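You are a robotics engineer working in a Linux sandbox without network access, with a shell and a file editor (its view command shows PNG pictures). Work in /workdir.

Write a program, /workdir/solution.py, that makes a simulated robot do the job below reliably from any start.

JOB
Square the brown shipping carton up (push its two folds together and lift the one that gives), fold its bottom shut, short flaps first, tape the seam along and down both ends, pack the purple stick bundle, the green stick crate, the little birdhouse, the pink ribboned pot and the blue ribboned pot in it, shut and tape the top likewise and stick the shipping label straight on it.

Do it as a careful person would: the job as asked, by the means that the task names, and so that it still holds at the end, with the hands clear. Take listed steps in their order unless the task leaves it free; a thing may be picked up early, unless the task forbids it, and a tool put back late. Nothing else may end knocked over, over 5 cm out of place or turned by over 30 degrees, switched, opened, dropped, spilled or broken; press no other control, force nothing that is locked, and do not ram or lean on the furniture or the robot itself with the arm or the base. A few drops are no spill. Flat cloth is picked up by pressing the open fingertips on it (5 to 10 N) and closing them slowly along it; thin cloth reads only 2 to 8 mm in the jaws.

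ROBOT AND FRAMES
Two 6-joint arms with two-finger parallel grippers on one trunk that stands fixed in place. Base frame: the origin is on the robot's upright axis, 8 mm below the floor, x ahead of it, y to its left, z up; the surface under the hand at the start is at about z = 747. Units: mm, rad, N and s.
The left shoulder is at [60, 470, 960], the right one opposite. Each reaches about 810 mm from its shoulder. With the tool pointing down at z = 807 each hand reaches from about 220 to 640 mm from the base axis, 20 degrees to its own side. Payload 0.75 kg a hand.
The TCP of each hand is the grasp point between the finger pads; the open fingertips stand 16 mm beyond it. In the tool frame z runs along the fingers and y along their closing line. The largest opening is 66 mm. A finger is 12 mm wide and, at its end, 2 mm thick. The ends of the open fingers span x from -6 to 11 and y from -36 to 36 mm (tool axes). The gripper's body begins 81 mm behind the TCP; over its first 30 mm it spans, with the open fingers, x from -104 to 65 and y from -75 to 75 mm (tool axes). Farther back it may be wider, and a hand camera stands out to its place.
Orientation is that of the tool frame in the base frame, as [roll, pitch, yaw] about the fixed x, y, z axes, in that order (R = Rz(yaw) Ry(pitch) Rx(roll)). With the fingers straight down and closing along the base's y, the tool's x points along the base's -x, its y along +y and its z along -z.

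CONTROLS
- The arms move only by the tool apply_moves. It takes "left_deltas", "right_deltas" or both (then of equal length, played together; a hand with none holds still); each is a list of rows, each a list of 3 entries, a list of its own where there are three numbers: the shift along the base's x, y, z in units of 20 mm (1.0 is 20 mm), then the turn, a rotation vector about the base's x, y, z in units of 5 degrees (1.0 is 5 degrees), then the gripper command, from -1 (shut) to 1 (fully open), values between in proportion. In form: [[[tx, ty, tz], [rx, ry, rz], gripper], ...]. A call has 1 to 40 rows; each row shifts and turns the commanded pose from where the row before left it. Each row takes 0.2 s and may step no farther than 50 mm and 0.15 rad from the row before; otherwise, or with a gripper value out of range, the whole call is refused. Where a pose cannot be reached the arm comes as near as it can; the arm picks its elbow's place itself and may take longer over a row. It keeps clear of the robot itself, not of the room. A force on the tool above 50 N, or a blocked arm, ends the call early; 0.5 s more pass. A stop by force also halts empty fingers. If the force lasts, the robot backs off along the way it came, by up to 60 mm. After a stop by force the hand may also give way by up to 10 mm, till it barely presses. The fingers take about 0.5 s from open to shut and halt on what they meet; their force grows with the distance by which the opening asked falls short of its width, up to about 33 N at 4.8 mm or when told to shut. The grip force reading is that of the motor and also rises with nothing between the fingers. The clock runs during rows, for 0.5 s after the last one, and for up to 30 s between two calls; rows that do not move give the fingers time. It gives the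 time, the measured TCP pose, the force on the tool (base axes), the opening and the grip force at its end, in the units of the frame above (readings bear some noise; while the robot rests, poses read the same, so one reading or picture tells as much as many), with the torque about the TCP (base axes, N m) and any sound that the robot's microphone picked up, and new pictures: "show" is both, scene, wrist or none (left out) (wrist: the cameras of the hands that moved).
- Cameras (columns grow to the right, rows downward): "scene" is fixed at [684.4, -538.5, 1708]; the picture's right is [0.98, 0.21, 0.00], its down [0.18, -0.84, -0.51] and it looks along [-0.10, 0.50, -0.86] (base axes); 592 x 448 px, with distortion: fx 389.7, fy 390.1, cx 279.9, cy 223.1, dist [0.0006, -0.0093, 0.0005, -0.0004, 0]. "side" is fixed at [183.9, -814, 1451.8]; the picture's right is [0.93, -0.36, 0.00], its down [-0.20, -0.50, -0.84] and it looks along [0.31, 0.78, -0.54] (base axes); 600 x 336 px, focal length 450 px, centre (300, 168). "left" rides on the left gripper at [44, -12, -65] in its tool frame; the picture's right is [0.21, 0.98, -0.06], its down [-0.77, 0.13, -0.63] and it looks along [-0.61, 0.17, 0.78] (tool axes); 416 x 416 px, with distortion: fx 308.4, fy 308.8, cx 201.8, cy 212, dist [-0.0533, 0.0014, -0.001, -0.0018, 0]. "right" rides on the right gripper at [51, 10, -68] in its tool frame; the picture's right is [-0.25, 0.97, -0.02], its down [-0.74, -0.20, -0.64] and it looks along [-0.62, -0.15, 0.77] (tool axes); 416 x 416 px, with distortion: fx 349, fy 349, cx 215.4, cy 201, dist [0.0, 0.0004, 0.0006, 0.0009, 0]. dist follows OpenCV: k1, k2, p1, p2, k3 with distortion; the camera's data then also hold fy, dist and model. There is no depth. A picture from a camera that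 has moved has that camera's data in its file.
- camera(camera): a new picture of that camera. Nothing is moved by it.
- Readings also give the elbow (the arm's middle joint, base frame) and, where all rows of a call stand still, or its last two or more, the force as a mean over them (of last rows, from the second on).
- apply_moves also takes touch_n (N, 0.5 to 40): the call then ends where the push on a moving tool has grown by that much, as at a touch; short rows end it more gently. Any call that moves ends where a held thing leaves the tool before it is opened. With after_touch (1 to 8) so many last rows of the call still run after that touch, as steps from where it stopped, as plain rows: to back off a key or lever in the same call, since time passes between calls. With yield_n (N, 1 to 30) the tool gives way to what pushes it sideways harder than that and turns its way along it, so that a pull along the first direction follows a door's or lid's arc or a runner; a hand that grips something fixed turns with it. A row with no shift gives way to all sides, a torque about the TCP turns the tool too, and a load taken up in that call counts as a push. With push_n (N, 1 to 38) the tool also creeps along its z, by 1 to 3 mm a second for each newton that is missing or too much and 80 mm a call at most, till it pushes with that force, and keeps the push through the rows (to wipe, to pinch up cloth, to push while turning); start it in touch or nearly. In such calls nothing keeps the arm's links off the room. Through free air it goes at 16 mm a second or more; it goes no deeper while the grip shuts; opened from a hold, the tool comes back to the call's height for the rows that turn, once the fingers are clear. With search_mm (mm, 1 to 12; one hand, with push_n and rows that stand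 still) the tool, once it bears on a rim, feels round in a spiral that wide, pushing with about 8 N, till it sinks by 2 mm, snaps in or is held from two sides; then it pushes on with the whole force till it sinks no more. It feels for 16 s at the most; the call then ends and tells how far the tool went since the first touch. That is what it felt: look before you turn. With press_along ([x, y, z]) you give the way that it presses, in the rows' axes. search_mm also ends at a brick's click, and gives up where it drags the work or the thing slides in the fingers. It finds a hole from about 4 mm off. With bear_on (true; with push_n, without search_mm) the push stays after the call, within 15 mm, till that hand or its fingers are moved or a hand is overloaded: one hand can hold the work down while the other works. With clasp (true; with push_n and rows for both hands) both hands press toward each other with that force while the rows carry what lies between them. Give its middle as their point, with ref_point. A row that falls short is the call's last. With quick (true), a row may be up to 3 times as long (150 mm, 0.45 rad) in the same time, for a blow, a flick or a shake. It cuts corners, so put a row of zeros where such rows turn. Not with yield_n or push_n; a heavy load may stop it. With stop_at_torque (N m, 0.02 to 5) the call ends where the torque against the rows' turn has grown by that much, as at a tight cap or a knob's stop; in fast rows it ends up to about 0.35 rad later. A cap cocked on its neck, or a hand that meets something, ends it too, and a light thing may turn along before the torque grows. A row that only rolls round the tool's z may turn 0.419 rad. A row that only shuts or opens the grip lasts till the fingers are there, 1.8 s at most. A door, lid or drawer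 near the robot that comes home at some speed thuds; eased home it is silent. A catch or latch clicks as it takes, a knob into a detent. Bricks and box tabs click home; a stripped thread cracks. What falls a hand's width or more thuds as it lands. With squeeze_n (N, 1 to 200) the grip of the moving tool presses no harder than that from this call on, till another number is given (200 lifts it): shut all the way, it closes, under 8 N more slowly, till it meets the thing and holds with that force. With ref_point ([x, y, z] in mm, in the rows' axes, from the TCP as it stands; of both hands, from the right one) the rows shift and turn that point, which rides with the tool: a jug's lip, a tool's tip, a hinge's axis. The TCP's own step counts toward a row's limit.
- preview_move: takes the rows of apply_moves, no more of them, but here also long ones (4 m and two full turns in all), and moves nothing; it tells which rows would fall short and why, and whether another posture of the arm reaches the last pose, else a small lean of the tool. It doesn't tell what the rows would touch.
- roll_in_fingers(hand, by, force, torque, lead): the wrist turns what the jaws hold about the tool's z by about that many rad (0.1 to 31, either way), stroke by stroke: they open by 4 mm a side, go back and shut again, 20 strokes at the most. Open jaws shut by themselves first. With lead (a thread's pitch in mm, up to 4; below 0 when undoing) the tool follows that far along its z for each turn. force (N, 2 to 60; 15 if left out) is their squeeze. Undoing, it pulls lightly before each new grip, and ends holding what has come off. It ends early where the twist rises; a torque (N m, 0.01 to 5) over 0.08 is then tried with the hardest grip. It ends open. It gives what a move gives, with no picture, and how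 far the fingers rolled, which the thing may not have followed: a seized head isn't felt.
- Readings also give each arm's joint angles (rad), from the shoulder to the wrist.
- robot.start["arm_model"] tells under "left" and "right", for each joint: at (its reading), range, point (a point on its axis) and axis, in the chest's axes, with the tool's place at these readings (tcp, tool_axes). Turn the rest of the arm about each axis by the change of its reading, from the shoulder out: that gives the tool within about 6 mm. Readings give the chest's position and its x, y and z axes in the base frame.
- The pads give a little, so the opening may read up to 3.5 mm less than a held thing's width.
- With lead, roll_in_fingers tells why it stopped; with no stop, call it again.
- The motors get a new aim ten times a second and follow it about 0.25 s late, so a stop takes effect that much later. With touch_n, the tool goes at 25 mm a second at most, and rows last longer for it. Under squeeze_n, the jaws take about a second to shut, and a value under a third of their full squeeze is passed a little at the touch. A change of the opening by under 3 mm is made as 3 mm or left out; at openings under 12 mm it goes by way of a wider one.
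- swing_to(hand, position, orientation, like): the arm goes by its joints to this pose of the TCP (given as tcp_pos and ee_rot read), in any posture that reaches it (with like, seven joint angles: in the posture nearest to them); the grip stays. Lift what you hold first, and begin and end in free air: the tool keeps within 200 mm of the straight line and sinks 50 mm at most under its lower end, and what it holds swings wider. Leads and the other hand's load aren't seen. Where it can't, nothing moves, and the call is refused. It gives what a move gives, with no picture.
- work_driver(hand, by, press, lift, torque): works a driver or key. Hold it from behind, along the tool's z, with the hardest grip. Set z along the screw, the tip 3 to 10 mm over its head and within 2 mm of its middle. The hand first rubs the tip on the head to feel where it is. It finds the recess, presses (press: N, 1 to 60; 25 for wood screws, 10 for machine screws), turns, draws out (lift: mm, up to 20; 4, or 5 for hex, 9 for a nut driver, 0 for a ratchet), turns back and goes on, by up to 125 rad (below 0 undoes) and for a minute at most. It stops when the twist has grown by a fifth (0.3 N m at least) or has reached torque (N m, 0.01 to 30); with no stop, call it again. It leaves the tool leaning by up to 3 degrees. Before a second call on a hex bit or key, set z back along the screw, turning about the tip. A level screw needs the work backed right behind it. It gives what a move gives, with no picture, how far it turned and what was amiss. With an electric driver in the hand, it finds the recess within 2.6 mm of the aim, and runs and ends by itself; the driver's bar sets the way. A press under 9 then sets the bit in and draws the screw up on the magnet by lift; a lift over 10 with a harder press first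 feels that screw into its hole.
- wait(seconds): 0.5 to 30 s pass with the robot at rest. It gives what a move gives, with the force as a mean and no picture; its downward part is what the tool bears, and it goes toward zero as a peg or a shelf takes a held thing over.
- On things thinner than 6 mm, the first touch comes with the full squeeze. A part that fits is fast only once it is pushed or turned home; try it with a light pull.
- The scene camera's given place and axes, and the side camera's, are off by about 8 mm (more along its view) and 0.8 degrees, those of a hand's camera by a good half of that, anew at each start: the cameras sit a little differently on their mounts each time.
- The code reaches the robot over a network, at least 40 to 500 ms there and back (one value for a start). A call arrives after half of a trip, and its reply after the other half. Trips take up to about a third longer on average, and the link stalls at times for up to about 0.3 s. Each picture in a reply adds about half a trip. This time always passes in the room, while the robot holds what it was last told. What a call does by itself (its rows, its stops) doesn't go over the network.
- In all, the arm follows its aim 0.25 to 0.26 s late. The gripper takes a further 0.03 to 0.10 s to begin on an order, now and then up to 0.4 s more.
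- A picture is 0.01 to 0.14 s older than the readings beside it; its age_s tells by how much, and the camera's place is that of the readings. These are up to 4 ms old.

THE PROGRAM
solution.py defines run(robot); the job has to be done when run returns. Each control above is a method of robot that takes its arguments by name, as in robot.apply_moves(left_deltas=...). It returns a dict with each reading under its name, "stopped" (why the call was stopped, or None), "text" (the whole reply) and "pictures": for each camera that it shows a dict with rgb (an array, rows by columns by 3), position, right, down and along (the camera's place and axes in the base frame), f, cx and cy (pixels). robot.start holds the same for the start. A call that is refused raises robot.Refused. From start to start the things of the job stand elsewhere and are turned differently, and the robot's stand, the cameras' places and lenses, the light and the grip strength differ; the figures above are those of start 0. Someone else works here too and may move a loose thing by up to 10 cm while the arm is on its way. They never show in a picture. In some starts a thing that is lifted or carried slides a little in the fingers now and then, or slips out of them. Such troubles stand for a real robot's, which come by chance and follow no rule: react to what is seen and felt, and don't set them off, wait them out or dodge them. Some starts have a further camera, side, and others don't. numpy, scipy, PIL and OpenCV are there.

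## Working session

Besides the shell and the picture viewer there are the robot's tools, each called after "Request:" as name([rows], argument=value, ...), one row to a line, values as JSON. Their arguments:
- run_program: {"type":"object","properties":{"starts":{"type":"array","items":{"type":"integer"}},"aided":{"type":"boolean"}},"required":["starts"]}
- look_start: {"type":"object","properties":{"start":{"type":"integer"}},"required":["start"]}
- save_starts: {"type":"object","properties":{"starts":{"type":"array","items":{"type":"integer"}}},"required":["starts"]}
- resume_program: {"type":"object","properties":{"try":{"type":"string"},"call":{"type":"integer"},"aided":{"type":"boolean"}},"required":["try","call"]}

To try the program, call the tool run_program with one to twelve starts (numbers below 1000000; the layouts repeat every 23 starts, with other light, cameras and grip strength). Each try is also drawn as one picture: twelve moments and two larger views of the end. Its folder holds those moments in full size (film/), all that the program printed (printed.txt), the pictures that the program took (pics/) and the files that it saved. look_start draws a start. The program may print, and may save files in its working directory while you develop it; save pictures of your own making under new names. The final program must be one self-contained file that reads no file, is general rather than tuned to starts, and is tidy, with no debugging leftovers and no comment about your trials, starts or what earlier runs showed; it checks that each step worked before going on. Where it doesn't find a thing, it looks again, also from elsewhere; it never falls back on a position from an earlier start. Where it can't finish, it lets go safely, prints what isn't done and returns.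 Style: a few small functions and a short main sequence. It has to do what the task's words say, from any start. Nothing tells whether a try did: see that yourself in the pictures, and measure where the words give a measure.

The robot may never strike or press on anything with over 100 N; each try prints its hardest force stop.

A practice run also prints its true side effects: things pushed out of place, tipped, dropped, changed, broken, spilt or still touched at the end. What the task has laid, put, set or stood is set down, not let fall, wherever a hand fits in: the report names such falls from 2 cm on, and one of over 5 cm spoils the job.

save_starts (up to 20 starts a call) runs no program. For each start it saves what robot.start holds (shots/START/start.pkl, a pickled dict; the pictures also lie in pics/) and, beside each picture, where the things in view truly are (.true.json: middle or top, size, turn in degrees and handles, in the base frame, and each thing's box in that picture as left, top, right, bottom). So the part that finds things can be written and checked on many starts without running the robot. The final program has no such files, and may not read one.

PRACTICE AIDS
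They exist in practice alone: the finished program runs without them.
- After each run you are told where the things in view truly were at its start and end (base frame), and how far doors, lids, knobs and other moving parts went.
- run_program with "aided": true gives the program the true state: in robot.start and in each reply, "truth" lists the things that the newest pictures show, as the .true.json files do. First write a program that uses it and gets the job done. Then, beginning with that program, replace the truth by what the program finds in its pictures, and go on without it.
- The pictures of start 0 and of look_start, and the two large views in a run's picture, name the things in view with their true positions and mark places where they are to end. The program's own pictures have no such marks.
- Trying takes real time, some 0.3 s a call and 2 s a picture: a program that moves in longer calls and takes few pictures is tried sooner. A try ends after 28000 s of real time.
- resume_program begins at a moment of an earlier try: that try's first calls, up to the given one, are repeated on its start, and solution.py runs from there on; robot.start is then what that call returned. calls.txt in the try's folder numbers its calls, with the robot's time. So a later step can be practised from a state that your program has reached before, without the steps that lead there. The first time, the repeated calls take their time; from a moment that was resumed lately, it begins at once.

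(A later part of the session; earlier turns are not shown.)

```bash
cd /workdir && ls && wc -l src/*.py && cat src/i_tape.py
```

```text
__pycache__
an1.py
an10.py
an11.py
an12.py
an13.py
an14.py
an15.py
an16.py
an17.py
an18.py
an19.py
an2.py
an20.py
an21.py
an22.py
an23.py
an24.py
an25.py
an26.py
an27.py
an28.py
an29.py
an3.py
an30.py
an31.py
an32.py
an33.py
an34.py
an35.py
an36.py
an37.py
an38.py
an39.py
an4.py
an40.py
an41.py
an42.py
an43.py
an44.py
an45.py
an5.py
an6.py
an7.py
an8.py
an9.py
both.sh
brief.py
build.py
c076_scene.pkl
c082_scene.pkl
c086_scene.pkl
c088_scene.pkl
c092_scene.pkl
c094_scene.pkl
c097_scene.pkl
c098_scene.pkl
c103_scene.pkl
c104_scene.pkl
cam.py
d.sh
dev.py
ed.py
ex1.py
final.py
hands.sh
jf.py
jq.py
last.sh
lib0.py
log.txt
mark103.pkl
mark104.pkl
mark76.pkl
mark82.pkl
mark86.pkl
mark88.pkl
mark92.pkl
mark94.pkl
mark97.pkl
mark98.pkl
mk.py
mont.py
pics
res.py
runs
shots
show.sh
solution.py
src
src_old6
src_old7
start0
tails.py
tmp
tp.py
whole.py
zoom.py
  297 src/a_arm.py
  114 src/b_shapes.py
  177 src/c_rig.py
  149 src/d_camera.py
  291 src/e_sight.py
  153 src/f_carry.py
  174 src/g_square.py
  143 src/h_fold.py
  107 src/i_tape.py
   90 src/j_pack.py
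   74 src/k_label.py
  131 src/l_clear.py
   74 src/m_main.py
 1974 total


# ---------------------------------------------------------------- taping

ROLLER = vec(140, -50, 0)
# The roller's place along the seam and above the lid, the gun's tilt, and its push along the seam and upward.
UP_FIRST_END = [(-185, 30, -45), (-175, -38, -62), (-150, -38, -62), (-136, -38, -62, 7), (-136, -2, -62, 8, 2)]
ONTO_LID = [(-136, 8, -55, 5, 2), (-135, 25, -40, 0, 2), (-113, 25, -25, 1, 1), (-111, 15, -22, 1, -6), (-50, 15, 0, 2, -7)]
TO_MIDDLE = [(15, 15, 0, 2, -7)]
TO_LAST_END = [(70, 15, 15, 2, -7), (116, 15, 40, 2, -6), (130, 15, 48, 2), (147, 14, 58, 2)]
DOWN_LAST_END = [(147, -2, 82, 0, -1), (136, -4, 82, -7.5, -1), (136, -38, 82, -10, -1)]
TEARING_OFF = [(150, -26, 58), (155, 30, 30), (160, 85, 20)]
RETURNING = [(60, 90, 10), (-100, 90, -15)]
# Allowances for the gun's head sagging sideways in the fingers; the next one is used once tape has missed the seam.
SAGS = (3, 3, 10, -3)


def rolling(box, rows, most=90, bank=0):
    """Steps that lead the gun's roller in the plane of the seam; it tapes toward the left wall."""
    def step(along, height, tilt, forward=0, upward=0):
        R = turn(Y, bank) @ turn(X, -np.clip(tilt, -most, most)) @ axes(-X, x=-Z)
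        gun = box.pose @ placed(ROLLER, vec(0, along, LID + height), R)
        return Step(gun @ GUN_GRIP, None, box.pose.R @ vec(0, forward, upward))

    return [step(*row) for row in rows]


def along_wall(rig, box, rows):
    """The way along an end wall with the gun as level as there is room for; so it presses without prying the jaws open."""
    ways = (rolling(box, rows, most, bank) for most, bank in product(range(82, 29, -4), (0, 12, 24)))
    return rig.choose(rig.right, ways, ("carton", "other arm", *rig.packed))


def take_gun(rig):
    pick_up(rig, rig.right, "tape gun", [GUN_GRIP])
    expect(rig.right.width < 22.7, "the tape gun sits askew in the fingers")
    rig.right.contact = GUN_GRIP.inv(ROLLER)
    hoist(rig, rig.right)


def step_aside(rig):
    """Moves the hand on the seam to a place beside it, out of the gun's path."""
    left, box = rig.left, rig.carton
    way = rig.choose(left, (pressing(box.pose((62, 45, LID)), OPEN, 20, box.pose.yaw + heading, GRIPPING_SLANT, -1) for heading in (0, 15, 30)),
                     ("carton", "other arm"))
    rig.go(left, left.goal, left.goal + Z * 35, speed=60)
    rig.travel({left: way})
    rig.go(left, way[0], speed=60)


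def expect_tape(rig, laid, complaint):
    rig.sags.rotate(0 if laid else -1)
    expect(laid, complaint)


def lay_tape(rig, way, pushes=(1,)):
    """Rolls the gun along a way, with each of these shares of its push until tape is heard coming off the roll."""
    for push in pushes:
        rig.heard.clear()
        braced(rig, rig.right, way, 35, push)
        log('   roller',ints(rig.carton.pose.inv(rig.right.pose(rig.right.contact))-Z*LID))
        if any("rip" in sounds for sounds in rig.heard):
            return
    expect_tape(rig, False, "no tape comes off the roll")


def tape_tints(views, box):
    """At spots along the seam and down both ends: how much redder the seam looks than the card beside it."""
    spots = [Pose((0, along, LID)) for along in range(-108, 109, 12)]
    spots += [Pose((0, end * (HALF_LENGTH + 2), LID - down), turn(X, -90 * end)) for end in (-1, 1) for down in (18, 30)]
    patches = np.array([grid(x + np.arange(-8, 9, 2), range(-5, 6), (0,)) for x in (-12, 12, -40, 40)])
    tints = np.zeros(len(spots))
    for (k, spot), view in product(enumerate(box.pose @ spot for spot in spots), views):
        if unit(view.pose.p - spot.p) @ spot.R[:, 2] > 0.25:
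            clear = view.sample(evidence(view, "brown pale red"), spot(patches)).min(1) > 0.5
            tint = np.log(view.sample(view.rgb, spot(patches)).mean(1) + 1) @ (1, -1, 0)
            tints[k] = max(tints[k], *(tint[:2] - tint[2:]) * clear[:2] * clear[2:])
    return tints


def run_tape(rig):
    """Tapes up one end, along the seam that the left hand holds shut, and down the other end."""
    left, right = rig.arms
    box = rig.carton.but(pose=rig.carton.pose @ Pose(-X * rig.sags[0]))
    rig.go(left, Step(left.aim, None, Z * min(left.force[2], -20)))
    take_gun(rig)
    up, down = along_wall(rig, box, UP_FIRST_END), along_wall(rig, box, DOWN_LAST_END)
    rig.travel({right: [up, rolling(box, ONTO_LID + TO_LAST_END), down]});gun_in_hand(rig)
    lay_tape(rig, up, (1, 1.5))
    lay_tape(rig, rolling(box, ONTO_LID))
    lay_tape(rig, rolling(box, TO_MIDDLE))
    step_aside(rig)
    lay_tape(rig, rolling(box, TO_LAST_END))
    lay_tape(rig, down, (1, 1.5))
    braced(rig, right, rolling(box, TEARING_OFF), speed=35);gun_in_hand(rig)
    rig.go(right, rolling(box, RETURNING))


def tape_seam(rig, space):
    """Tapes the seam, puts the gun back clear of a space and makes sure that the tape is all there."""
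    left, right = rig.arms
    persist(rig, run_tape, [right])
    rig.go(left, left.goal, left.goal + Z * 60)
    park(rig, left)
    put_back(rig, right, rig.gun_home, space)
    views = see_shut(rig, rig.arms);log('tints',ints(tape_tints(views, rig.carton)[[0,9,18,19,20,21,22]]*100) if views[0] else '')
    expect_tape(rig, tape_tints(views, rig.carton).min() > 0.05, "the tape does not cover the seam and both ends")
```

```bash
cd /workdir && diff /tmp/src_121/i_tape.py src/i_tape.py; cat res.py; cat tp.py; cat tails.py
```

```text
7,8c7,8
< UP_FIRST_END = [(-185, 30, -30), (-175, -36, -30), (-150, -36, -30), (-136, -36, -30, 7), (-136, -6, -30, 7, 2)]
< ONTO_LID = [(-136, 8, -30, 3, 2), (-135, 25, -30, 0, 2), (-113, 25, -30, 1, 1), (-111, 15, -28, 1, -6), (-50, 15, 0, 2, -7)]
---
> UP_FIRST_END = [(-185, 30, -45), (-175, -38, -62), (-150, -38, -62), (-136, -38, -62, 7), (-136, -2, -62, 8, 2)]
> ONTO_LID = [(-136, 8, -55, 5, 2), (-135, 25, -40, 0, 2), (-113, 25, -25, 1, 1), (-111, 15, -22, 1, -6), (-50, 15, 0, 2, -7)]
10,12c10,12
< TO_LAST_END = [(70, 15, 15, 2, -7), (116, 15, 40, 2, -6), (130, 15, 48, 2), (147, 12, 52, 2)]
< DOWN_LAST_END = [(147, -4, 55, 0, -1), (136, -6, 55, -7, -1), (136, -22, 55, -7, -1), (136, -42, 52, -7, -1)]
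< TEARING_OFF = [(150, -32, 48), (155, 30, 30), (160, 85, 20)]
---
> TO_LAST_END = [(70, 15, 15, 2, -7), (116, 15, 40, 2, -6), (130, 15, 48, 2), (147, 14, 58, 2)]
> DOWN_LAST_END = [(147, -2, 82, 0, -1), (136, -4, 82, -7.5, -1), (136, -38, 82, -10, -1)]
> TEARING_OFF = [(150, -26, 58), (155, 30, 30), (160, 85, 20)]
18c18
< def rolling(box, rows):
---
> def rolling(box, rows, most=90, bank=0):
21c21,22
<         gun = box.pose @ placed(ROLLER, vec(0, along, LID + height), turn(X, -tilt) @ axes(-X, x=-Z))
---
>         R = turn(Y, bank) @ turn(X, -np.clip(tilt, -most, most)) @ axes(-X, x=-Z)
>         gun = box.pose @ placed(ROLLER, vec(0, along, LID + height), R)
26a28,33
> def along_wall(rig, box, rows):
>     """The way along an end wall with the gun as level as there is room for; so it presses without prying the jaws open."""
>     ways = (rolling(box, rows, most, bank) for most, bank in product(range(82, 29, -4), (0, 12, 24)))
>     return rig.choose(rig.right, ways, ("carton", "other arm", *rig.packed))
> 
> 
80,81c87,89
<     rig.travel({right: rolling(box, UP_FIRST_END + ONTO_LID + TO_LAST_END + DOWN_LAST_END)});gun_in_hand(rig)
<     lay_tape(rig, rolling(box, UP_FIRST_END), (1, 1.5, 2))
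---
>     up, down = along_wall(rig, box, UP_FIRST_END), along_wall(rig, box, DOWN_LAST_END)
>     rig.travel({right: [up, rolling(box, ONTO_LID + TO_LAST_END), down]});gun_in_hand(rig)
>     lay_tape(rig, up, (1, 1.5))
86c94
<     lay_tape(rig, rolling(box, DOWN_LAST_END), (1, 1.5, 2))
---
>     lay_tape(rig, down, (1, 1.5))
"""res.py TRY START MARK 'code' : writes a solution.py that resumes"""
import sys
t,s,n,code=sys.argv[1:5]
open('/workdir/solution.py','w').write(f'''import sys; sys.path.insert(0,'/workdir')
from dev import *
import dev
KEEP.clear();PROBE[:]=[]
@halting
def run(robot):
    rig=resume(robot,{t},{n},{s})[0]
'''+''.join('    '+l+'\n' for l in code.split('\n')))
import sys,glob,re
for t in sys.argv[1:]:
  for d in sorted(glob.glob(f'runs/{t}*')):
    out='';box=''
    for l in open(d+'/log.txt'):
        l=l.rstrip()
        if ' box [' in l: box=re.search(r'\[.*?\]',l).group(0)
        if 'grip tape gun' in l:
            if 'r' in out[30:] and '[' in out[35:]: print(out)
            out=f'{d[5:8]}/{d[-2:]} {l.split()[0]} {box} '
        elif 'heard' in l and out: out+=''.join('r' if w=='rip' else 'S' if w=='snap' else '' for w in re.findall(r'\w+',l))
        elif 'roller' in l or ' end [' in l: out+=re.search(r'\[.*?\]',l).group(0)
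        elif ' gun True' in l or ' gun False' in l: out+=' g'+re.search(r'\[.*?\]',l).group(0)+'d'+l.split()[-3]+'s'+l.split()[-1]+' '
        elif 'TROUBLE' in l and 'tape' in l: out+=' !!'
    if '[' in out[35:]: print(out)
from dev import *
import re,glob,pickle,sys
def tails(views,box):
    out=[]
    for end in (-1,1):
        spot=box.pose@Pose((0,end*(HALF_LENGTH+2),LID),turn(X,-90*end))
        v=max(views,key=lambda v:unit(v.pose.p-spot.p)@spot.R[:,2])
        P=np.array([[(x,end*(HALF_LENGTH+2),LID-z) for x in range(-50,51)] for z in range(0,100)],float)
        t=np.log(v.sample(v.rgb,box.pose(P)).astype(float)+1)@(1,-1,0)
        p=ndimage.uniform_filter1d(t[:,35:66].mean(1)-(t[:,:18].mean(1)+t[:,-18:].mean(1))/2,3)
        k=12+np.argmax(np.r_[p[12:]<0.06,True]);out.append(int(k))
    return out
for t in sys.argv[1:]:
  for d in sorted(glob.glob(f'runs/{t}_start*')):
    L=open(d+'/log.txt').read().split('\n');r=[]
    for i,l in enumerate(L):
        if 'grip tape gun' in l: r=[]
        if 'roller [' in l and ' w ' not in l or ' end [' in l or 'gun True' in l: r.append(re.search(r'\[.*?\]',l).group(0))
        if l.startswith('tints'):
            n=[int(x.split()[0]) for x in L[i-3:i] if ' box ' in x][-1]
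            views,guess,box=pickle.load(open(f'{d}/box{n:04d}.pkl','rb'))
            print(d[5:],n,int(box.pose.p[2]),tails(views,box),r[0],r[1],r[-3],r[-2],r[-1])
```

```bash
cd /workdir && cat src/c_rig.py src/f_carry.py
```

```text
# ---------------------------------------------------------------- moving

class Rig:
    """The robot with both arms, moved in true poses, and what it knows of the table."""

    def __init__(self, robot):
        self.robot, self.room, self.things, self.packed, self.heard = robot, {}, {}, {}, []
        self.table = self.flat_place = self.places = self.carton = self.bound_for = self.gun_home = None
        self.sags = deque(SAGS)
        self.left, self.right = self.arms = Arm("left", robot.start), Arm("right", robot.start)

    def note(self, reply):
        self.heard += re.findall(r"heard:.*", reply["text"])
        for arm in self.arms:
            arm.read(reply)
            arm.sure &= f"{arm.name} hand out of reach" not in reply["text"]
        return reply

    def play(self, tracks):
        """Runs lists of (joint angles, opening, force), one entry a row; an arm without a list keeps its aim."""
        count, done = len(next(iter(tracks.values()))), 0
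        tracks = {arm: tracks.get(arm, [arm.row] * count) for arm in self.arms}
        while done < count:
            rows = {arm.name + "_deltas": [arm.rows_to(*entry) for entry in track[done:done + 40]]
                    for arm, track in tracks.items()}
            stopped = self.note(self.robot.apply_moves(**rows))["stopped"]
            if not stopped:
                done += 40
                continue
            for arm in self.arms:
                arm.restart()
            expect("left the tool" in stopped, stopped)
            for arm in self.arms:
                if arm.held and f"{arm.name} hand" in stopped:
                    self.lose(arm)
            done = min(done + int(re.search(r"\d+|$", stopped)[0] or 40) - 1, count - 1)

    def lose(self, arm):
        name = arm.held
        if name in self.things:
            now = arm.pose @ arm.hold.inv;log('lost at',ints(now.p-self.things[name].p))
            remember(self, name, level(*now.p[:2], self.things[name].p[2], now.yaw))
        arm.unload()
        raise Trouble(f"the {name} slipped from the fingers")

    def move(self, ways, speed=130, rate=32):
        """Leads each arm along its way, step by step in time with the other."""
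        tracks = {arm: [arm.row] for arm in ways}
        for stage in zip(*map(steps_of, ways.values())):
            stage = dict(zip(ways, stage))
            seconds = max(arm.seconds(tracks[arm][-1], step, speed, rate) for arm, step in stage.items())
            for arm, step in stage.items():
                tracks[arm] += arm.leg(tracks[arm][-1], step, max(1, int(np.ceil(seconds / ROW_SECONDS - 0.01))))
        self.play(self.smooth(tracks))

    @staticmethod
    def smooth(tracks):
        """Splits the rows that are too long."""
        out = {arm: [] for arm in tracks}
        for k in range(1, len(next(iter(tracks.values())))):
            parts = int(max(stride(t[k - 1][0], t[k][0]) for t in tracks.values())) + 1
            for arm, t in tracks.items():
                out[arm] += [(q, *t[k][1:]) for q in np.linspace(t[k - 1][0], t[k][0], parts + 1)[1:]]
        return out

    def go(self, arm, *way, **pace):
        self.move({arm: way}, **pace)

    def both(self, ways, **pace):
        self.move(dict(zip(self.arms, ways)), **pace)

    def settle(self, *arms, within=1.5):
        """In free air, trims the commands until the hands are at their aims."""
        for _ in range(4):
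            off = [arm for arm in arms if np.linalg.norm(arm.pose.p - arm.goal.p) > within]
            if not off:
                return
            for arm in off:
                arm.correct()
            self.play({arm: [arm.row] for arm in off})
            arms = [arm for arm in arms if arm.sure];settle_log(self,off,_)

    def swing(self, arm, aim, command):
        """Tells the robot an arm's posture and command outright, where rows only tell changes."""
        with suppress(self.robot.Refused):
            self.note(self.robot.swing_to(hand=arm.name, position=command.p.tolist(),
                                          orientation=Rotation.from_matrix(command.R).as_euler("xyz").tolist(),
                                          like=np.insert(aim * arm.signs, 2, 0).tolist()))
            arm.aim, arm.command, arm.sure = aim, command, True
        if np.abs(arm.motors - aim).max() > 0.25:
            arm.restart()
            raise Trouble(f"the {arm.name} arm does not take the posture that it needs")

    def other(self, arm):
        return self.arms[arm is self.left]

    def blocks(self, arm, without=()):
        """What is in an arm's way."""
        other = self.other(arm)
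        room = {**self.room, "other arm": [Cloud(other.body(other.aim, other.grip))]}
        return [block for name, blocks in room.items() if name not in without for block in blocks]

    @staticmethod
    def leeway(arm, way, blocks, needed=-15):
        """The least room along a way, in mm: to the blocks, and to the arm's limits at 100 mm a radian."""
        if np.linalg.norm(steps_of(way)[0].to(-Z * HAND) - arm.mount) > REACH + 15:
            return -np.inf
        least, rows = arm.trace(way)
        if 100 * least < needed:
            return 100 * least - 100
        return min(100 * least, clearance(np.vstack([arm.body(*row) for row in rows]), blocks))

    def choose(self, arm, ways, without=(), enough=15, least=-8):
        """The first of the ways with enough leeway, else the one with the most."""
        blocks, best = self.blocks(arm, without), None
        for way in ways:
            leeway = self.leeway(arm, way, blocks, least)
            if leeway > least:
                least, best = leeway, way
            if leeway >= enough:
                break
        if best is None:
            raise Trouble(f"the {arm.name} arm has no room for its work")
        return best

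    def route(self, arm, goal, opening):
        """Postures that lead the arm through free air to a goal."""
        blocks, chance = self.blocks(arm), np.random.default_rng(0)
        parts = np.linspace(0, 1, 8 + int(2 * stride(arm.aim, goal)))[:, None]
        bulges = np.hstack([np.interp(parts, (0, 0.1, 0.5, 0.9, 1), row) for row in np.eye(5)[1:4]])
        line = arm.aim + (goal - arm.aim) * np.interp(parts, (0, 0.1, 0.9, 1), (0, 0.04, 0.96, 1))
        if arm.held == "tape gun":  # the forearm rolls while the wrist is bent most, so that the gun stays on edge
            line += parts * (1 - parts) * (goal - arm.aim) * (0, 0, 0, 1, -1, 0) * np.sign(abs(arm.aim[4]) - abs(goal[4]))
        best, detour, route = -np.inf, np.zeros((3, 6)), line
        for trial in range(150):
            bends = -vec(0, 0.1, 0, 0, 0, 0) * trial + np.zeros((3, 1))
            if trial > 6:
                bends = 0.9 * detour + chance.normal(0, chance.uniform(0.03, 0.3), (3, 6)) * (1, 1, 1, 1, 0, 1)
            way = np.clip(line + bulges @ bends, np.minimum(JOINT_MIN + 0.1, line), np.maximum(JOINT_MAX - 0.1, line))
            points = np.array([arm.body(q, opening) for q in way])
            room = np.minimum(clearance(points, blocks), [100 * slack(q) + 30 for q in way])
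            wanted = np.min([room[k] - 3 + 0.2 * np.abs(points - points[k]).max((1, 2)) for k in (0, -1)], 0)
            spare = (room - np.minimum(wanted, 30)).min()
            if spare > best:
                best, detour, route = spare, bends, way
            if best >= -trial / 10:
                return route
        if best < -22:
            raise Trouble(f"the {arm.name} arm finds no free way")
        return route

    def follow(self, arm, goal, opening):
        route = self.route(arm, goal, max(opening, arm.grip))
        self.play(self.smooth({arm: [arm.row] + [(q, opening, Z * 0) for q in route]}))

    def flip_wrist(self, arm, goal):
        """Bends the wrist the other way, high over the arm's own side; rows cannot lead it through straight."""
        bent = max(arm.aim, goal, key=lambda q: q[4])
        before, after = (vec(0.3 * bent[0], -0.2, 1.95, np.copysign(1.5, bent[3]), np.copysign(0.17, q[4]), 0.9 * bent[5])
                         for q in (arm.aim, goal))
        self.follow(arm, before, arm.grip)
        if arm.motors[4] * goal[4] > 0:
            return arm.restart()
        self.swing(arm, after, forward(after)[0] + arm.mount)

    def travel(self, ways):
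        """Takes the arms through free air to the first steps of their ways, in postures that suit the rest."""
        for arm, way in ways.items():
            goal, opening = arm.trace(way)[1][0]
            if goal[4] * arm.aim[4] < 0:
                self.flip_wrist(arm, goal)
            self.follow(arm, goal, opening)
            if not arm.sure or np.abs(arm.motors - goal).max() > 0.5 or apart(arm.pose, arm.goal) > 18:
                self.swing(arm, goal, arm.command)
        self.settle(*ways)


# ---------------------------------------------------------------- handling loose things

SHUTTING, ROLLS = [None, 0, 0, 0, 0], (1, -1)
TILTS, SKEWS = (0, 15, -15, 30, -30, 42, -42, 52, -52), (0, 7, -7, 15, -15, 30, -30)
# The height at which each good is held, and the turn after which it can be held alike.
GOODS = {"purple stick bundle": (25, 180), "green stick crate": (27, 180), "little birdhouse": (42, 90),
         "pink ribboned pot": (48, 20), "blue ribboned pot": (48, 20)}
GUN_GRIP = placed(TIP, vec(-31, -17, -6), axes(-Z, X))
# The fingers slant in toward the gun's roll, and come level to the label's free end.
LEAD_INS = {"tape gun": vec(-18, 0, 80), "label": vec(-45, 0, 2)}
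# Fingers that lean much farther than this touch a surface with their smooth backs, not with their pads.
GRIPPING_SLANT = 39


def pad(side, opening=OPEN):
    """The end of one finger's pad, in the tool frame."""
    return TIP + Y * side * opening / 2


def pressing(spot, opening, force, heading, slant, roll):
    """The way of a hand that bears on a spot with its fingertips and leaves; it leans toward a heading."""
    touch = placed(TIP - X * roll * min(slant / 6, 6), spot, turn(Z, heading) @ turn(Y, slant) @ axes(-Z, -X * roll))
    return [[Step(touch + Z * 35, opening), touch, Step(touch, None, -Z * force)], [touch, touch + Z * 35]]


def braced(rig, arm, way, speed, push=1):
    """Leads one arm along a way, pausing at each step, while the other stays and takes up the sideways push."""
    other = rig.other(arm)
    for step in steps_of(way):
        force = step.force * push
        rig.move({arm: Step(step.to, step.grip, force), other: Step(other.aim, None, other.force * Z - force * (X + Y))}, speed)


def approach(rig, name, plan):
    """Brings hands to the start of the ways planned for a thing's pose, anew if things have moved; returns the ways."""
    for _ in range(4):
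        before = dict(rig.things)
        ways = plan(before[name])
        rig.travel(ways)
        views = [snap(rig, arm) for arm in ways]
        if max(apart(see(rig, one, views), before[one]) for one in {name, *strays(rig, views)}) < 15:
            ways = {arm: carried_along(way, rig.things[name] @ before[name].inv) for arm, way in ways.items()}
            rig.travel(ways)
            return ways
    raise Trouble(f"the {name} does not stay in its place")


def carried_along(way, motion):
    if isinstance(way, (list, tuple)):
        return [carried_along(leg, motion) for leg in way]
    step = Step.of(way)
    return Step(step.to and motion @ step.to, step.grip, motion.R @ step.force)


def reaching(name, pose, hold):
    """The way of a hand to its hold on a thing."""
    before = hold + LEAD_INS.get(name, Z * 25 - hold.R[:, 2] * 55)
    return [Step(pose @ before, np.clip(THINGS[name].widths[1] + 20, 30, OPEN)), Step(pose @ hold)]


def holding(name, tilt):
    return Pose(Z * (GOODS[name][0] - abs(tilt) / 7), turn(Y, tilt) @ DOWN)


def holds(name, tilt, skew=0):
    """The poses of a hand on a thing, in the thing's frame; it may be askew as far as the open jaws allow."""
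    if name not in GOODS:
        return [GUN_GRIP, GUN_GRIP @ Pose(-X * 8, turn(Z, 180))] * (tilt == skew == 0)
    step, width = GOODS[name][1], 2 * THINGS[name].blocks[0].half[1]
    fits = abs(skew) <= min(OPEN - width, step / 2)
    return [Pose(R=turn(Z, angle + skew)) @ holding(name, tilt) for angle in range(0, 360, step) if fits]


def access(rig, arm, name, pose, tilt, blocks):
    return max(rig.leeway(arm, reaching(name, pose, hold), blocks) for hold in holds(name, tilt))


def close_in(rig, arm, name, hold):
    """Leads open fingers round a thing, with a last look from half way."""
    def halfway():
        before, grip = reaching(name, rig.things[name], hold)
        rig.go(arm, before.to.toward(grip.to, 0.42), speed=60)
        rig.settle(arm)

    if name in GOODS:
        halfway()
        pose, fit = glance([snap(rig, arm)], name, rig.things[name]);log('   closer %.2f'%fit,(pose.p-rig.things[name].p)@arm.pose.R[:,:2])
        expect(fit > 0.2, f"the {name} is not where it was")
        remember(rig, name, pose)
        halfway()
    rig.go(arm, rig.things[name] @ hold, speed=50);centred_log(rig,arm,name)
    expect(np.linalg.norm(arm.pose.p - arm.goal.p) < 9, f"a finger has met the {name}")
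    rig.settle(arm)


def pick_up(rig, arm, name, grips, onward=()):
    """Grips a thing with the first of these poses in its own frame that the hand has room for, also when shifted onward."""
    def plan(pose):
        ways = (reaching(name, pose, hold) + [pose @ (hold + shift) for shift in onward] for hold in grips)
        return {arm: rig.choose(arm, ways, [name], 15 if name in GOODS else 6)}

    grip = approach(rig, name, plan)[arm][1].to
    hold = rig.things[name].inv @ grip
    close_in(rig, arm, name, hold)
    rig.go(arm, SHUTTING);log(rig.robot.n,'grip',name,arm.name,arm.width)
    least, most = THINGS[name].widths
    expect(least <= arm.width <= most, f"the fingers did not shut on the {name} as they should")
    arm.held, arm.hold, arm.load = name, hold, (THINGS[name].kg, hold.inv(X * 10))
    arm.cargo = np.vstack([block.outline(-1, 1) for block in solids(name, hold.inv)])
    del rig.room[name]


def lifting(rig, arm, pose):
    """The way up of a hand with its load. Held flat, the gun would sag in the fingers, so it is tipped on edge first."""
    def tipped(pitch, roll):
        gun = pose @ placed(arm.hold.p, arm.hold.p, turn(Y, pitch) @ turn(X, roll)) @ arm.hold
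        return gun + Z * (grip(arm.cargo)[:, 2].min() - gun(arm.cargo)[:, 2].min())

    grip = pose @ arm.hold
    if arm.held not in GOODS:
        tips = grid((30, 22, 15, 8), (55, -55, 45, -45, 35, -35, 20, -20), (0,))[:, :2]
        ways = ([*(tipped(*part * angles) for part in (0, 0.2, 0.45, 0.7, 1)), tipped(*angles) + Z * 60]
                for angles in sorted(tips, key=lambda angles: np.cos(np.radians(angles)).prod()))
        enough = min(rig.leeway(arm, grip, rig.blocks(arm, ["table"])) - 5, 2)
        with suppress(Trouble):
            return rig.choose(arm, ways, ["table"], enough, enough - 8)
    return [grip + Z * 15, grip + Z * 70]


def hoist(rig, arm):
    rig.go(arm, lifting(rig, arm, rig.things[arm.held]), speed=80)


def lower(rig, arm, grip, wider):
    """Sets down what a hand holds and opens the fingers by so much; returns where the thing then stands."""
    name, pose = arm.held, grip @ arm.hold.inv
    rig.go(arm, Step(grip + -Z, None, -2 * Z), speed=40)
    arm.unload()
    rig.go(arm, Step(grip, min(arm.width + wider, OPEN)), None, None)
    return remember(rig, name, pose)


def set_down(rig, arm, pose):
    """Carries what a hand holds to a pose on the table and leaves it there."""
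    name, hold = arm.held, arm.hold
    way = lifting(rig, arm, pose)[::-1]
    rig.travel({arm: way})
    rig.go(arm, way, speed=80)
    lower(rig, arm, pose @ hold, 25)
    rig.go(arm, reaching(name, pose, hold)[0].to, speed=80)
    see(rig, name, [snap(rig, arm)])
```

```bash
cd /workdir && python3 tp.py 121 122 123 124 125 126 127 128 129 | cut -c1-260; python3 tails.py 121; cat an44.py
```

```text
121/70 352 [413 -35 885]  g[0 1 -3]d-4s1 r[-2 -124 -2]rrrr[-6 -44 14]rr[-8 20 14]rrrr[-6 156 6][-3 121 -48]S[-3 112 -46]rS[-1 107 -39] g[7 -5 2]d-0s-10 
121/70 1161 [404 -49 802]  g[-7 0 -28]d-55s6 [2 -111 -3][3 -97 3][3 -85 6] !!
121/71 370 [418 -40 874]  g[-1 -1 -7]d-4s1 r[-1 -126 -2]Srrrr[-7 -43 15]rr[-7 21 14]rrrr[-5 156 3]rr[-4 128 -48]S g[5 2 -6]d-3s-4  !!
121/71 489 [420 -40 874]  g[-6 -1 -5]d-0s0 rr[-1 -126 -2]rrr[-6 -44 10]rr[-7 21 10]rrrr[-3 156 4]rr[-3 127 -48]S g[-1 2 -6]d0s-3 
121/71 1052 [394 -57 790]  g[-5 -2 -4]d1s-0 rr[-3 -128 -8]rrr[-8 -44 9]rr[-7 20 10]rrrrr[-5 155 6]rr[-5 127 -47]S g[-2 2 -5]d-1s-3 
121/72 377 [390 -31 886]  g[1 -4 2]d0s1 rr[-3 -131 -6]rrrr[-7 -44 16]rr[-3 20 15]rrrrr[-6 155 5]rrr[-1 128 -46]S g[2 -3 -1]d-0s-4 
121/72 938 [388 -45 802]  g[1 -3 1]d1s0 rr[-4 -132 -10]rrrr[-7 -44 14]rr[-9 18 14]rrrrr[-6 155 7]rrSr[-5 129 -47]S g[3 -3 -2]d-1s-3 
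121/73 415 [400 -40 873]  g[-1 0 -3]d0s0 rr[-5 -133 -6]rrrr[-10 -41 12]rr[-6 23 12]rrrrr[-7 155 7]rrr[-6 135 -49]S g[-2 2 -2]d0s-2 
121/73 1002 [386 -52 789]  g[-1 -1 -3]d0s-0 rr[-5 -133 -6]rrrr[-7 -43 12]rr[-7 21 12]rrrrr[-6 155 7]rrr[-5 132 -47]S g[-1 1 -1]d1s-2 
121/74 399 [390 -32 867]  g[-1 0 -4]d0s-1 rr[-4 -135 -7]rrrr[-7 -43 16]rr[-3 21 16]rrrrr[-6 156 5]rr[-4 136 -48]S g[3 -3 1]d0s-1 
121/74 967 [391 -42 784]  g[-3 -1 -5]d0s-1 rr[-4 -134 -8]rrrr[-8 -44 13]rr[-8 19 13]rrrrr[-6 154 6]rrr[-5 133 -46]S g[0 -2 -1]d-0s-1 
121/75 489 [390 -32 871]  g[2 2 3]d1s-0 rr[-3 -134 -7]rrrr[-7 -43 15]rr[-3 22 15]rrrrr[-6 155 5]rrr[-4 136 -50]S g[1 6 1]d1s-2 
121/75 1114 [396 -43 787]  g[4 1 3]d1s-1 rr[-3 -135 -8]rrrr[-5 -43 17]rr[-6 20 17]rrrrr[-3 155 8]rrr[-3 137 -47]SrS g[3 6 1]d-0s-1 
121/76 333 [411 -32 867]  g[3 -2 0]d1s0 rr[-2 -129 -4]rrrr[-5 -44 18]rr[-6 21 17]rrrr[-4 156 4]rr[-3 129 -48]S g[5 -3 4]d1s-3 
121/76 871 [408 -54 783]  g[0 -4 -3]d1s-0 rr[-3 -131 -6]rrrr[-6 -44 14]rr[-7 20 15]rrrr[-5 155 6]rrSr[-6 128 -48]S g[3 -4 2]d0s-4 
121/77 477 [387 -39 881]  g[0 0 -3]d-0s-1 rr[-3 -129 -3]rrrr[-7 -44 12]rr[-5 22 11]rrrrr[-3 156 6]rr[-3 130 -48]S g[1 2 -4]d-0s-6 
121/77 1073 [390 -44 797]  g[1 2 -2]d2s0 rr[-4 -128 -7]rrrr[-7 -42 12]rr[-8 21 12]rrrr[-5 156 8]rrrSr[-5 130 -49]S g[1 2 -3]d1s-4 
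121/78 435 [398 -34 876]  g[0 -1 -3]d-2s0 rr[-2 -126 -4]rrrr[-7 -44 13]rr[-6 21 14]rrrr[-6 156 4]r[-3 125 -47]S g[1 -2 -1]d-1s-5  !!
121/78 540 [400 -36 876]  g[-2 -1 -2]d-1s-0 rr[-2 -125 -2]rrrr[-6 -45 12]rr[-7 20 12]rrrr[-6 156 6]r[-2 125 -46]S g[0 -2 1]d0s-6 
121/78 1183 [392 -49 792]  g[-2 0 -2]d-1s1 rr[-3 -124 -7]rrrr[-7 -45 11]rr[-9 21 11]rrrr[-4 156 9]rr[-4 126 -47]S g[0 -1 0]d-0s-4 
121/79 285 [393 -35 885]  g[-1 -5 -5]d-2s-0 rr[-3 -135 -8]rrrr[-9 -45 11]rr[-4 19 12]rrrrr[-6 155 6]rrr[-3 134 -46]S g[-1 -2 -5]d-2s-2 
121/79 814 [391 -43 801]  g[3 -5 -4]d1s-0 rr[-4 -136 -9]rrrr[-6 -46 16]rr[-8 19 15]rrrrr[-5 155 6]rrr[-4 135 -47]SrS g[3 -2 -4]d0s-2 
121/80 356 [412 -38 874]  g[0 -3 5]d0s-1 rr[-2 -130 -7]rrrr[-5 -42 14]rr[-7 22 13]rrrr[-5 156 5]rr[-5 129 -49]S g[0 -2 -1]d0s-3 
121/80 907 [395 -50 790]  g[2 -4 3]d0s-1 rr[-5 -128 -8]rrrrr[-7 -41 14]rr[-7 22 14]rrr[-6 155 6]rrSr[-5 126 -46]S g[3 -5 -1]d1s-5 
121/84 336 [391 -33 880]  g[-1 1 -3]d2s-0 rr[-2 -129 -5]rrrr[-8 -43 13]rr[-5 21 13]rrrrr[-4 153 5]rrr[-2 130 -49]S g[0 1 -4]d2s-4 
121/84 880 [387 -47 796]  g[0 0 -6]d1s-1 rr[-5 -129 -6]rrr[-7 -44 12]rr[-9 21 12]rrrrr[-5 155 7]rrr[-5 130 -47]SrS g[0 1 -6]d1s-4 
124/70 354 [415 -35 885]  g[1 1 1]d-2s1 [-3 -185 29][-4 -174 -40][-4 -149 -39]r[-3 -128 -37]r[-2 -126 -4][-2 -126 -4][-2 -124 12][-2 -130 28][-2 -109 25]r[-3 -107 15]rrrr[-6 -42 14][-6 -42 14]rr[-7 23 14][-7 23 14]rr[-3 73 14]rr[-4 124 9][-6 141 8][-5 157 5][-
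125/70 351   g[0 0 -3]d-8s1 [-3 -185 28][-4 -175 -40][-4 -150 -39][-3 -127 -38][-2 -123 -2][-2 -123 -2][-4 -186 26][-4 -174 -41][-4 -149 -40][-2 -118 -36][1 -114 1][1 -114 1][-4 -187 26][-4 -174 -41][-4 -149 -41][-1 -109 -37][1 -103 5][1 -103 5]
126/70 353   g[-1 1 -7]d-18s1 [-3 -185 31][-2 -175 -36][-3 -150 -38][-2 -125 -35][-3 -123 -2][-3 -123 -2][-4 -186 26][-2 -175 -38][-3 -149 -40][-3 -122 -36][-2 -118 -2][-2 -118 -2][-4 -188 27][-3 -174 -39][-3 -149 -40][-4 -118 -36][-1 -111 1][-1 -111 1]
127/70 350   g[4 0 -2]d-5s1 [-3 -184 27][-3 -174 -38][-4 -150 -39]r[-3 -131 -35]r[-2 -128 -5][-2 -128 -5][-2 -126 11][-4 -134 25][-3 -109 25]Sr[-4 -109 17]rrr[-5 -43 17][-5 -43 17]rr[-7 22 16][-7 22 16]rr[-3 73 17]rr[-6 124 6][-6 139 7][-6 156 4][-6 156 4][-4 
128/70 353   g[0 0 0]d-1s0 [-3 -185 31][-4 -174 -40][-4 -149 -38][-4 -132 -38][-4 -132 -38][-3 -186 28][-4 -174 -41][-4 -149 -40]r[-3 -126 -39][-3 -126 -39][-3 -125 -35][-1 -123 -4][-1 -123 -4]r[-1 -123 -31]r[1 -113 0][1 -113 0][-1 -122 12][-1 -130 27][-2 -109
128/70 537 [417 -41 885]  g[1 0 0]d-1s0 [-10 -187 29][-10 -175 -40][-10 -150 -39][-10 -132 -38][-10 -132 -38][-11 -186 33][-11 -174 -41][-11 -149 -40]r[-10 -126 -38][-10 -126 -38][-11 -125 -36][-7 -124 -4][-7 -124 -4]r[-7 -122 -30]r[-8 -114 0][-8 -114 0][-8 -1
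128/70 654 [418 -43 885]  g[-3 0 -14]d-25s1 [3 -185 32][3 -174 -37][2 -150 -37][3 -132 -36][3 -132 -36][2 -186 32][2 -174 -40][2 -149 -40][3 -126 -36][3 -126 -36][2 -188 31][3 -174 -41][2 -149 -40][4 -118 -36][4 -118 -36] !![-28 -137 28]
129/70 352   g[1 1 0]d-1s1 [-3 -185 31][-4 -178 -41][-4 -151 -42][-4 -138 -39]r[-4 -129 -2][-4 -129 -2][-2 -126 14][-2 -134 25][-1 -109 24][-3 -108 15][-5 -44 16][-5 -44 16] !!
121_start70 437 885 [61, 12] [0 1 -3] [-2 -124 -2] [-3 112 -46] [-1 107 -39] [7 -5 2]
121_start71 440 873 [12, 65] [-1 -1 -7] [-1 -126 -2] [-5 156 3] [-4 128 -48] [5 2 -6]
121_start71 558 873 [66, 65] [-6 -1 -5] [-1 -126 -2] [-3 156 4] [-3 127 -48] [-1 2 -6]
121_start71 1114 790 [71, 48] [-5 -2 -4] [-3 -128 -8] [-5 155 6] [-5 127 -47] [-2 2 -5]
121_start72 441 886 [65, 63] [1 -4 2] [-3 -131 -6] [-6 155 5] [-1 128 -46] [2 -3 -1]
121_start72 1010 802 [46, 100] [1 -3 1] [-4 -132 -10] [-6 155 7] [-5 129 -47] [3 -3 -2]
121_start73 484 872 [67, 67] [-1 0 -3] [-5 -133 -6] [-7 155 7] [-6 135 -49] [-2 2 -2]
121_start73 1070 789 [46, 100] [-1 -1 -3] [-5 -133 -6] [-6 155 7] [-5 132 -47] [-1 1 -1]
121_start74 467 867 [63, 62] [-1 0 -4] [-4 -135 -7] [-6 156 5] [-4 136 -48] [3 -3 1]
121_start74 1031 783 [100, 100] [-3 -1 -5] [-4 -134 -8] [-6 154 6] [-5 133 -46] [0 -2 -1]
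121_start75 557 870 [60, 62] [2 2 3] [-3 -134 -7] [-6 155 5] [-4 136 -50] [1 6 1]
121_start75 1183 787 [100, 100] [4 1 3] [-3 -135 -8] [-3 155 8] [-3 137 -47] [3 6 1]
121_start76 404 866 [65, 62] [3 -2 0] [-2 -129 -4] [-4 156 4] [-3 129 -48] [5 -3 4]
121_start76 942 782 [100, 100] [0 -4 -3] [-3 -131 -6] [-5 155 6] [-6 128 -48] [3 -4 2]
121_start77 544 880 [43, 68] [0 0 -3] [-3 -129 -3] [-3 156 6] [-3 130 -48] [1 2 -4]
121_start77 1140 797 [43, 100] [1 2 -2] [-4 -128 -7] [-5 156 8] [-5 130 -49] [1 2 -3]
121_start78 503 876 [64, 23] [0 -1 -3] [-2 -126 -4] [-6 156 4] [-3 125 -47] [1 -2 -1]
121_start78 606 876 [64, 42] [-2 -1 -2] [-2 -125 -2] [-6 156 6] [-2 125 -46] [0 -2 1]
121_start78 1250 792 [100, 43] [-2 0 -2] [-3 -124 -7] [-4 156 9] [-4 126 -47] [0 -1 0]
121_start79 349 884 [46, 63] [-1 -5 -5] [-3 -135 -8] [-6 155 6] [-3 134 -46] [-1 -2 -5]
121_start79 884 801 [45, 100] [3 -5 -4] [-4 -136 -9] [-5 155 6] [-4 135 -47] [3 -2 -4]
121_start80 424 873 [63, 64] [0 -3 5] [-2 -130 -7] [-5 156 5] [-5 129 -49] [0 -2 -1]
121_start80 969 789 [43, 100] [2 -4 3] [-5 -128 -8] [-6 155 6] [-5 126 -46] [3 -5 -1]
121_start84 408 880 [64, 67] [-1 1 -3] [-2 -129 -5] [-4 153 5] [-2 130 -49] [0 1 -4]
121_start84 945 796 [100, 100] [0 0 -6] [-5 -129 -6] [-5 155 7] [-5 130 -47] [0 1 -6]
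from dev import *
import dev,re
blind();dev.log=lambda *a:None
old=dev.rolling;A={}
def roll(*a): w=old(*a);A[id(w)]=(a[2:],w);return w
dev.rolling=roll
for d in sorted(glob.glob('runs/1[12][15]_start*')):
    t=open(d+'/log.txt').read();L=t.split('\n');o=[]
    for i,l in enumerate(L):
        if l.startswith('tints'):
            n=[int(x.split()[0]) for x in L[i-3:i] if ' box ' in x][-1]
            b=pickle.load(open(f'{d}/box{n:04d}.pkl','rb'))[2]
            m=[int(x.split()[2]) for x in L[:i] if x.startswith('== mark')][-1]
            rig=resume(FakeRobot(1),int(d[5:8]),m,d[-2:])[0];arm=rig.right;rig.room.pop('tape gun',0);arm.grip=0;arm.width=21
            arm.cargo = np.vstack([block.outline(-1, 1) for block in solids('tape gun', GUN_GRIP.inv)])
            B=rig.blocks(arm,("carton", "other arm",*rig.packed))
            u,w=[along_wall(rig,b,R) for R in (UP_FIRST_END,DOWN_LAST_END)]
            o+=[int(b.pose.p[2]),*A[id(u)][0],'/',*A[id(w)][0],'L%d |'%rig.leeway(arm,[u,old(b,ONTO_LID+TO_LAST_END),w,old(b,TEARING_OFF)],B)]
    if o: print(d[-2:],*o)
```

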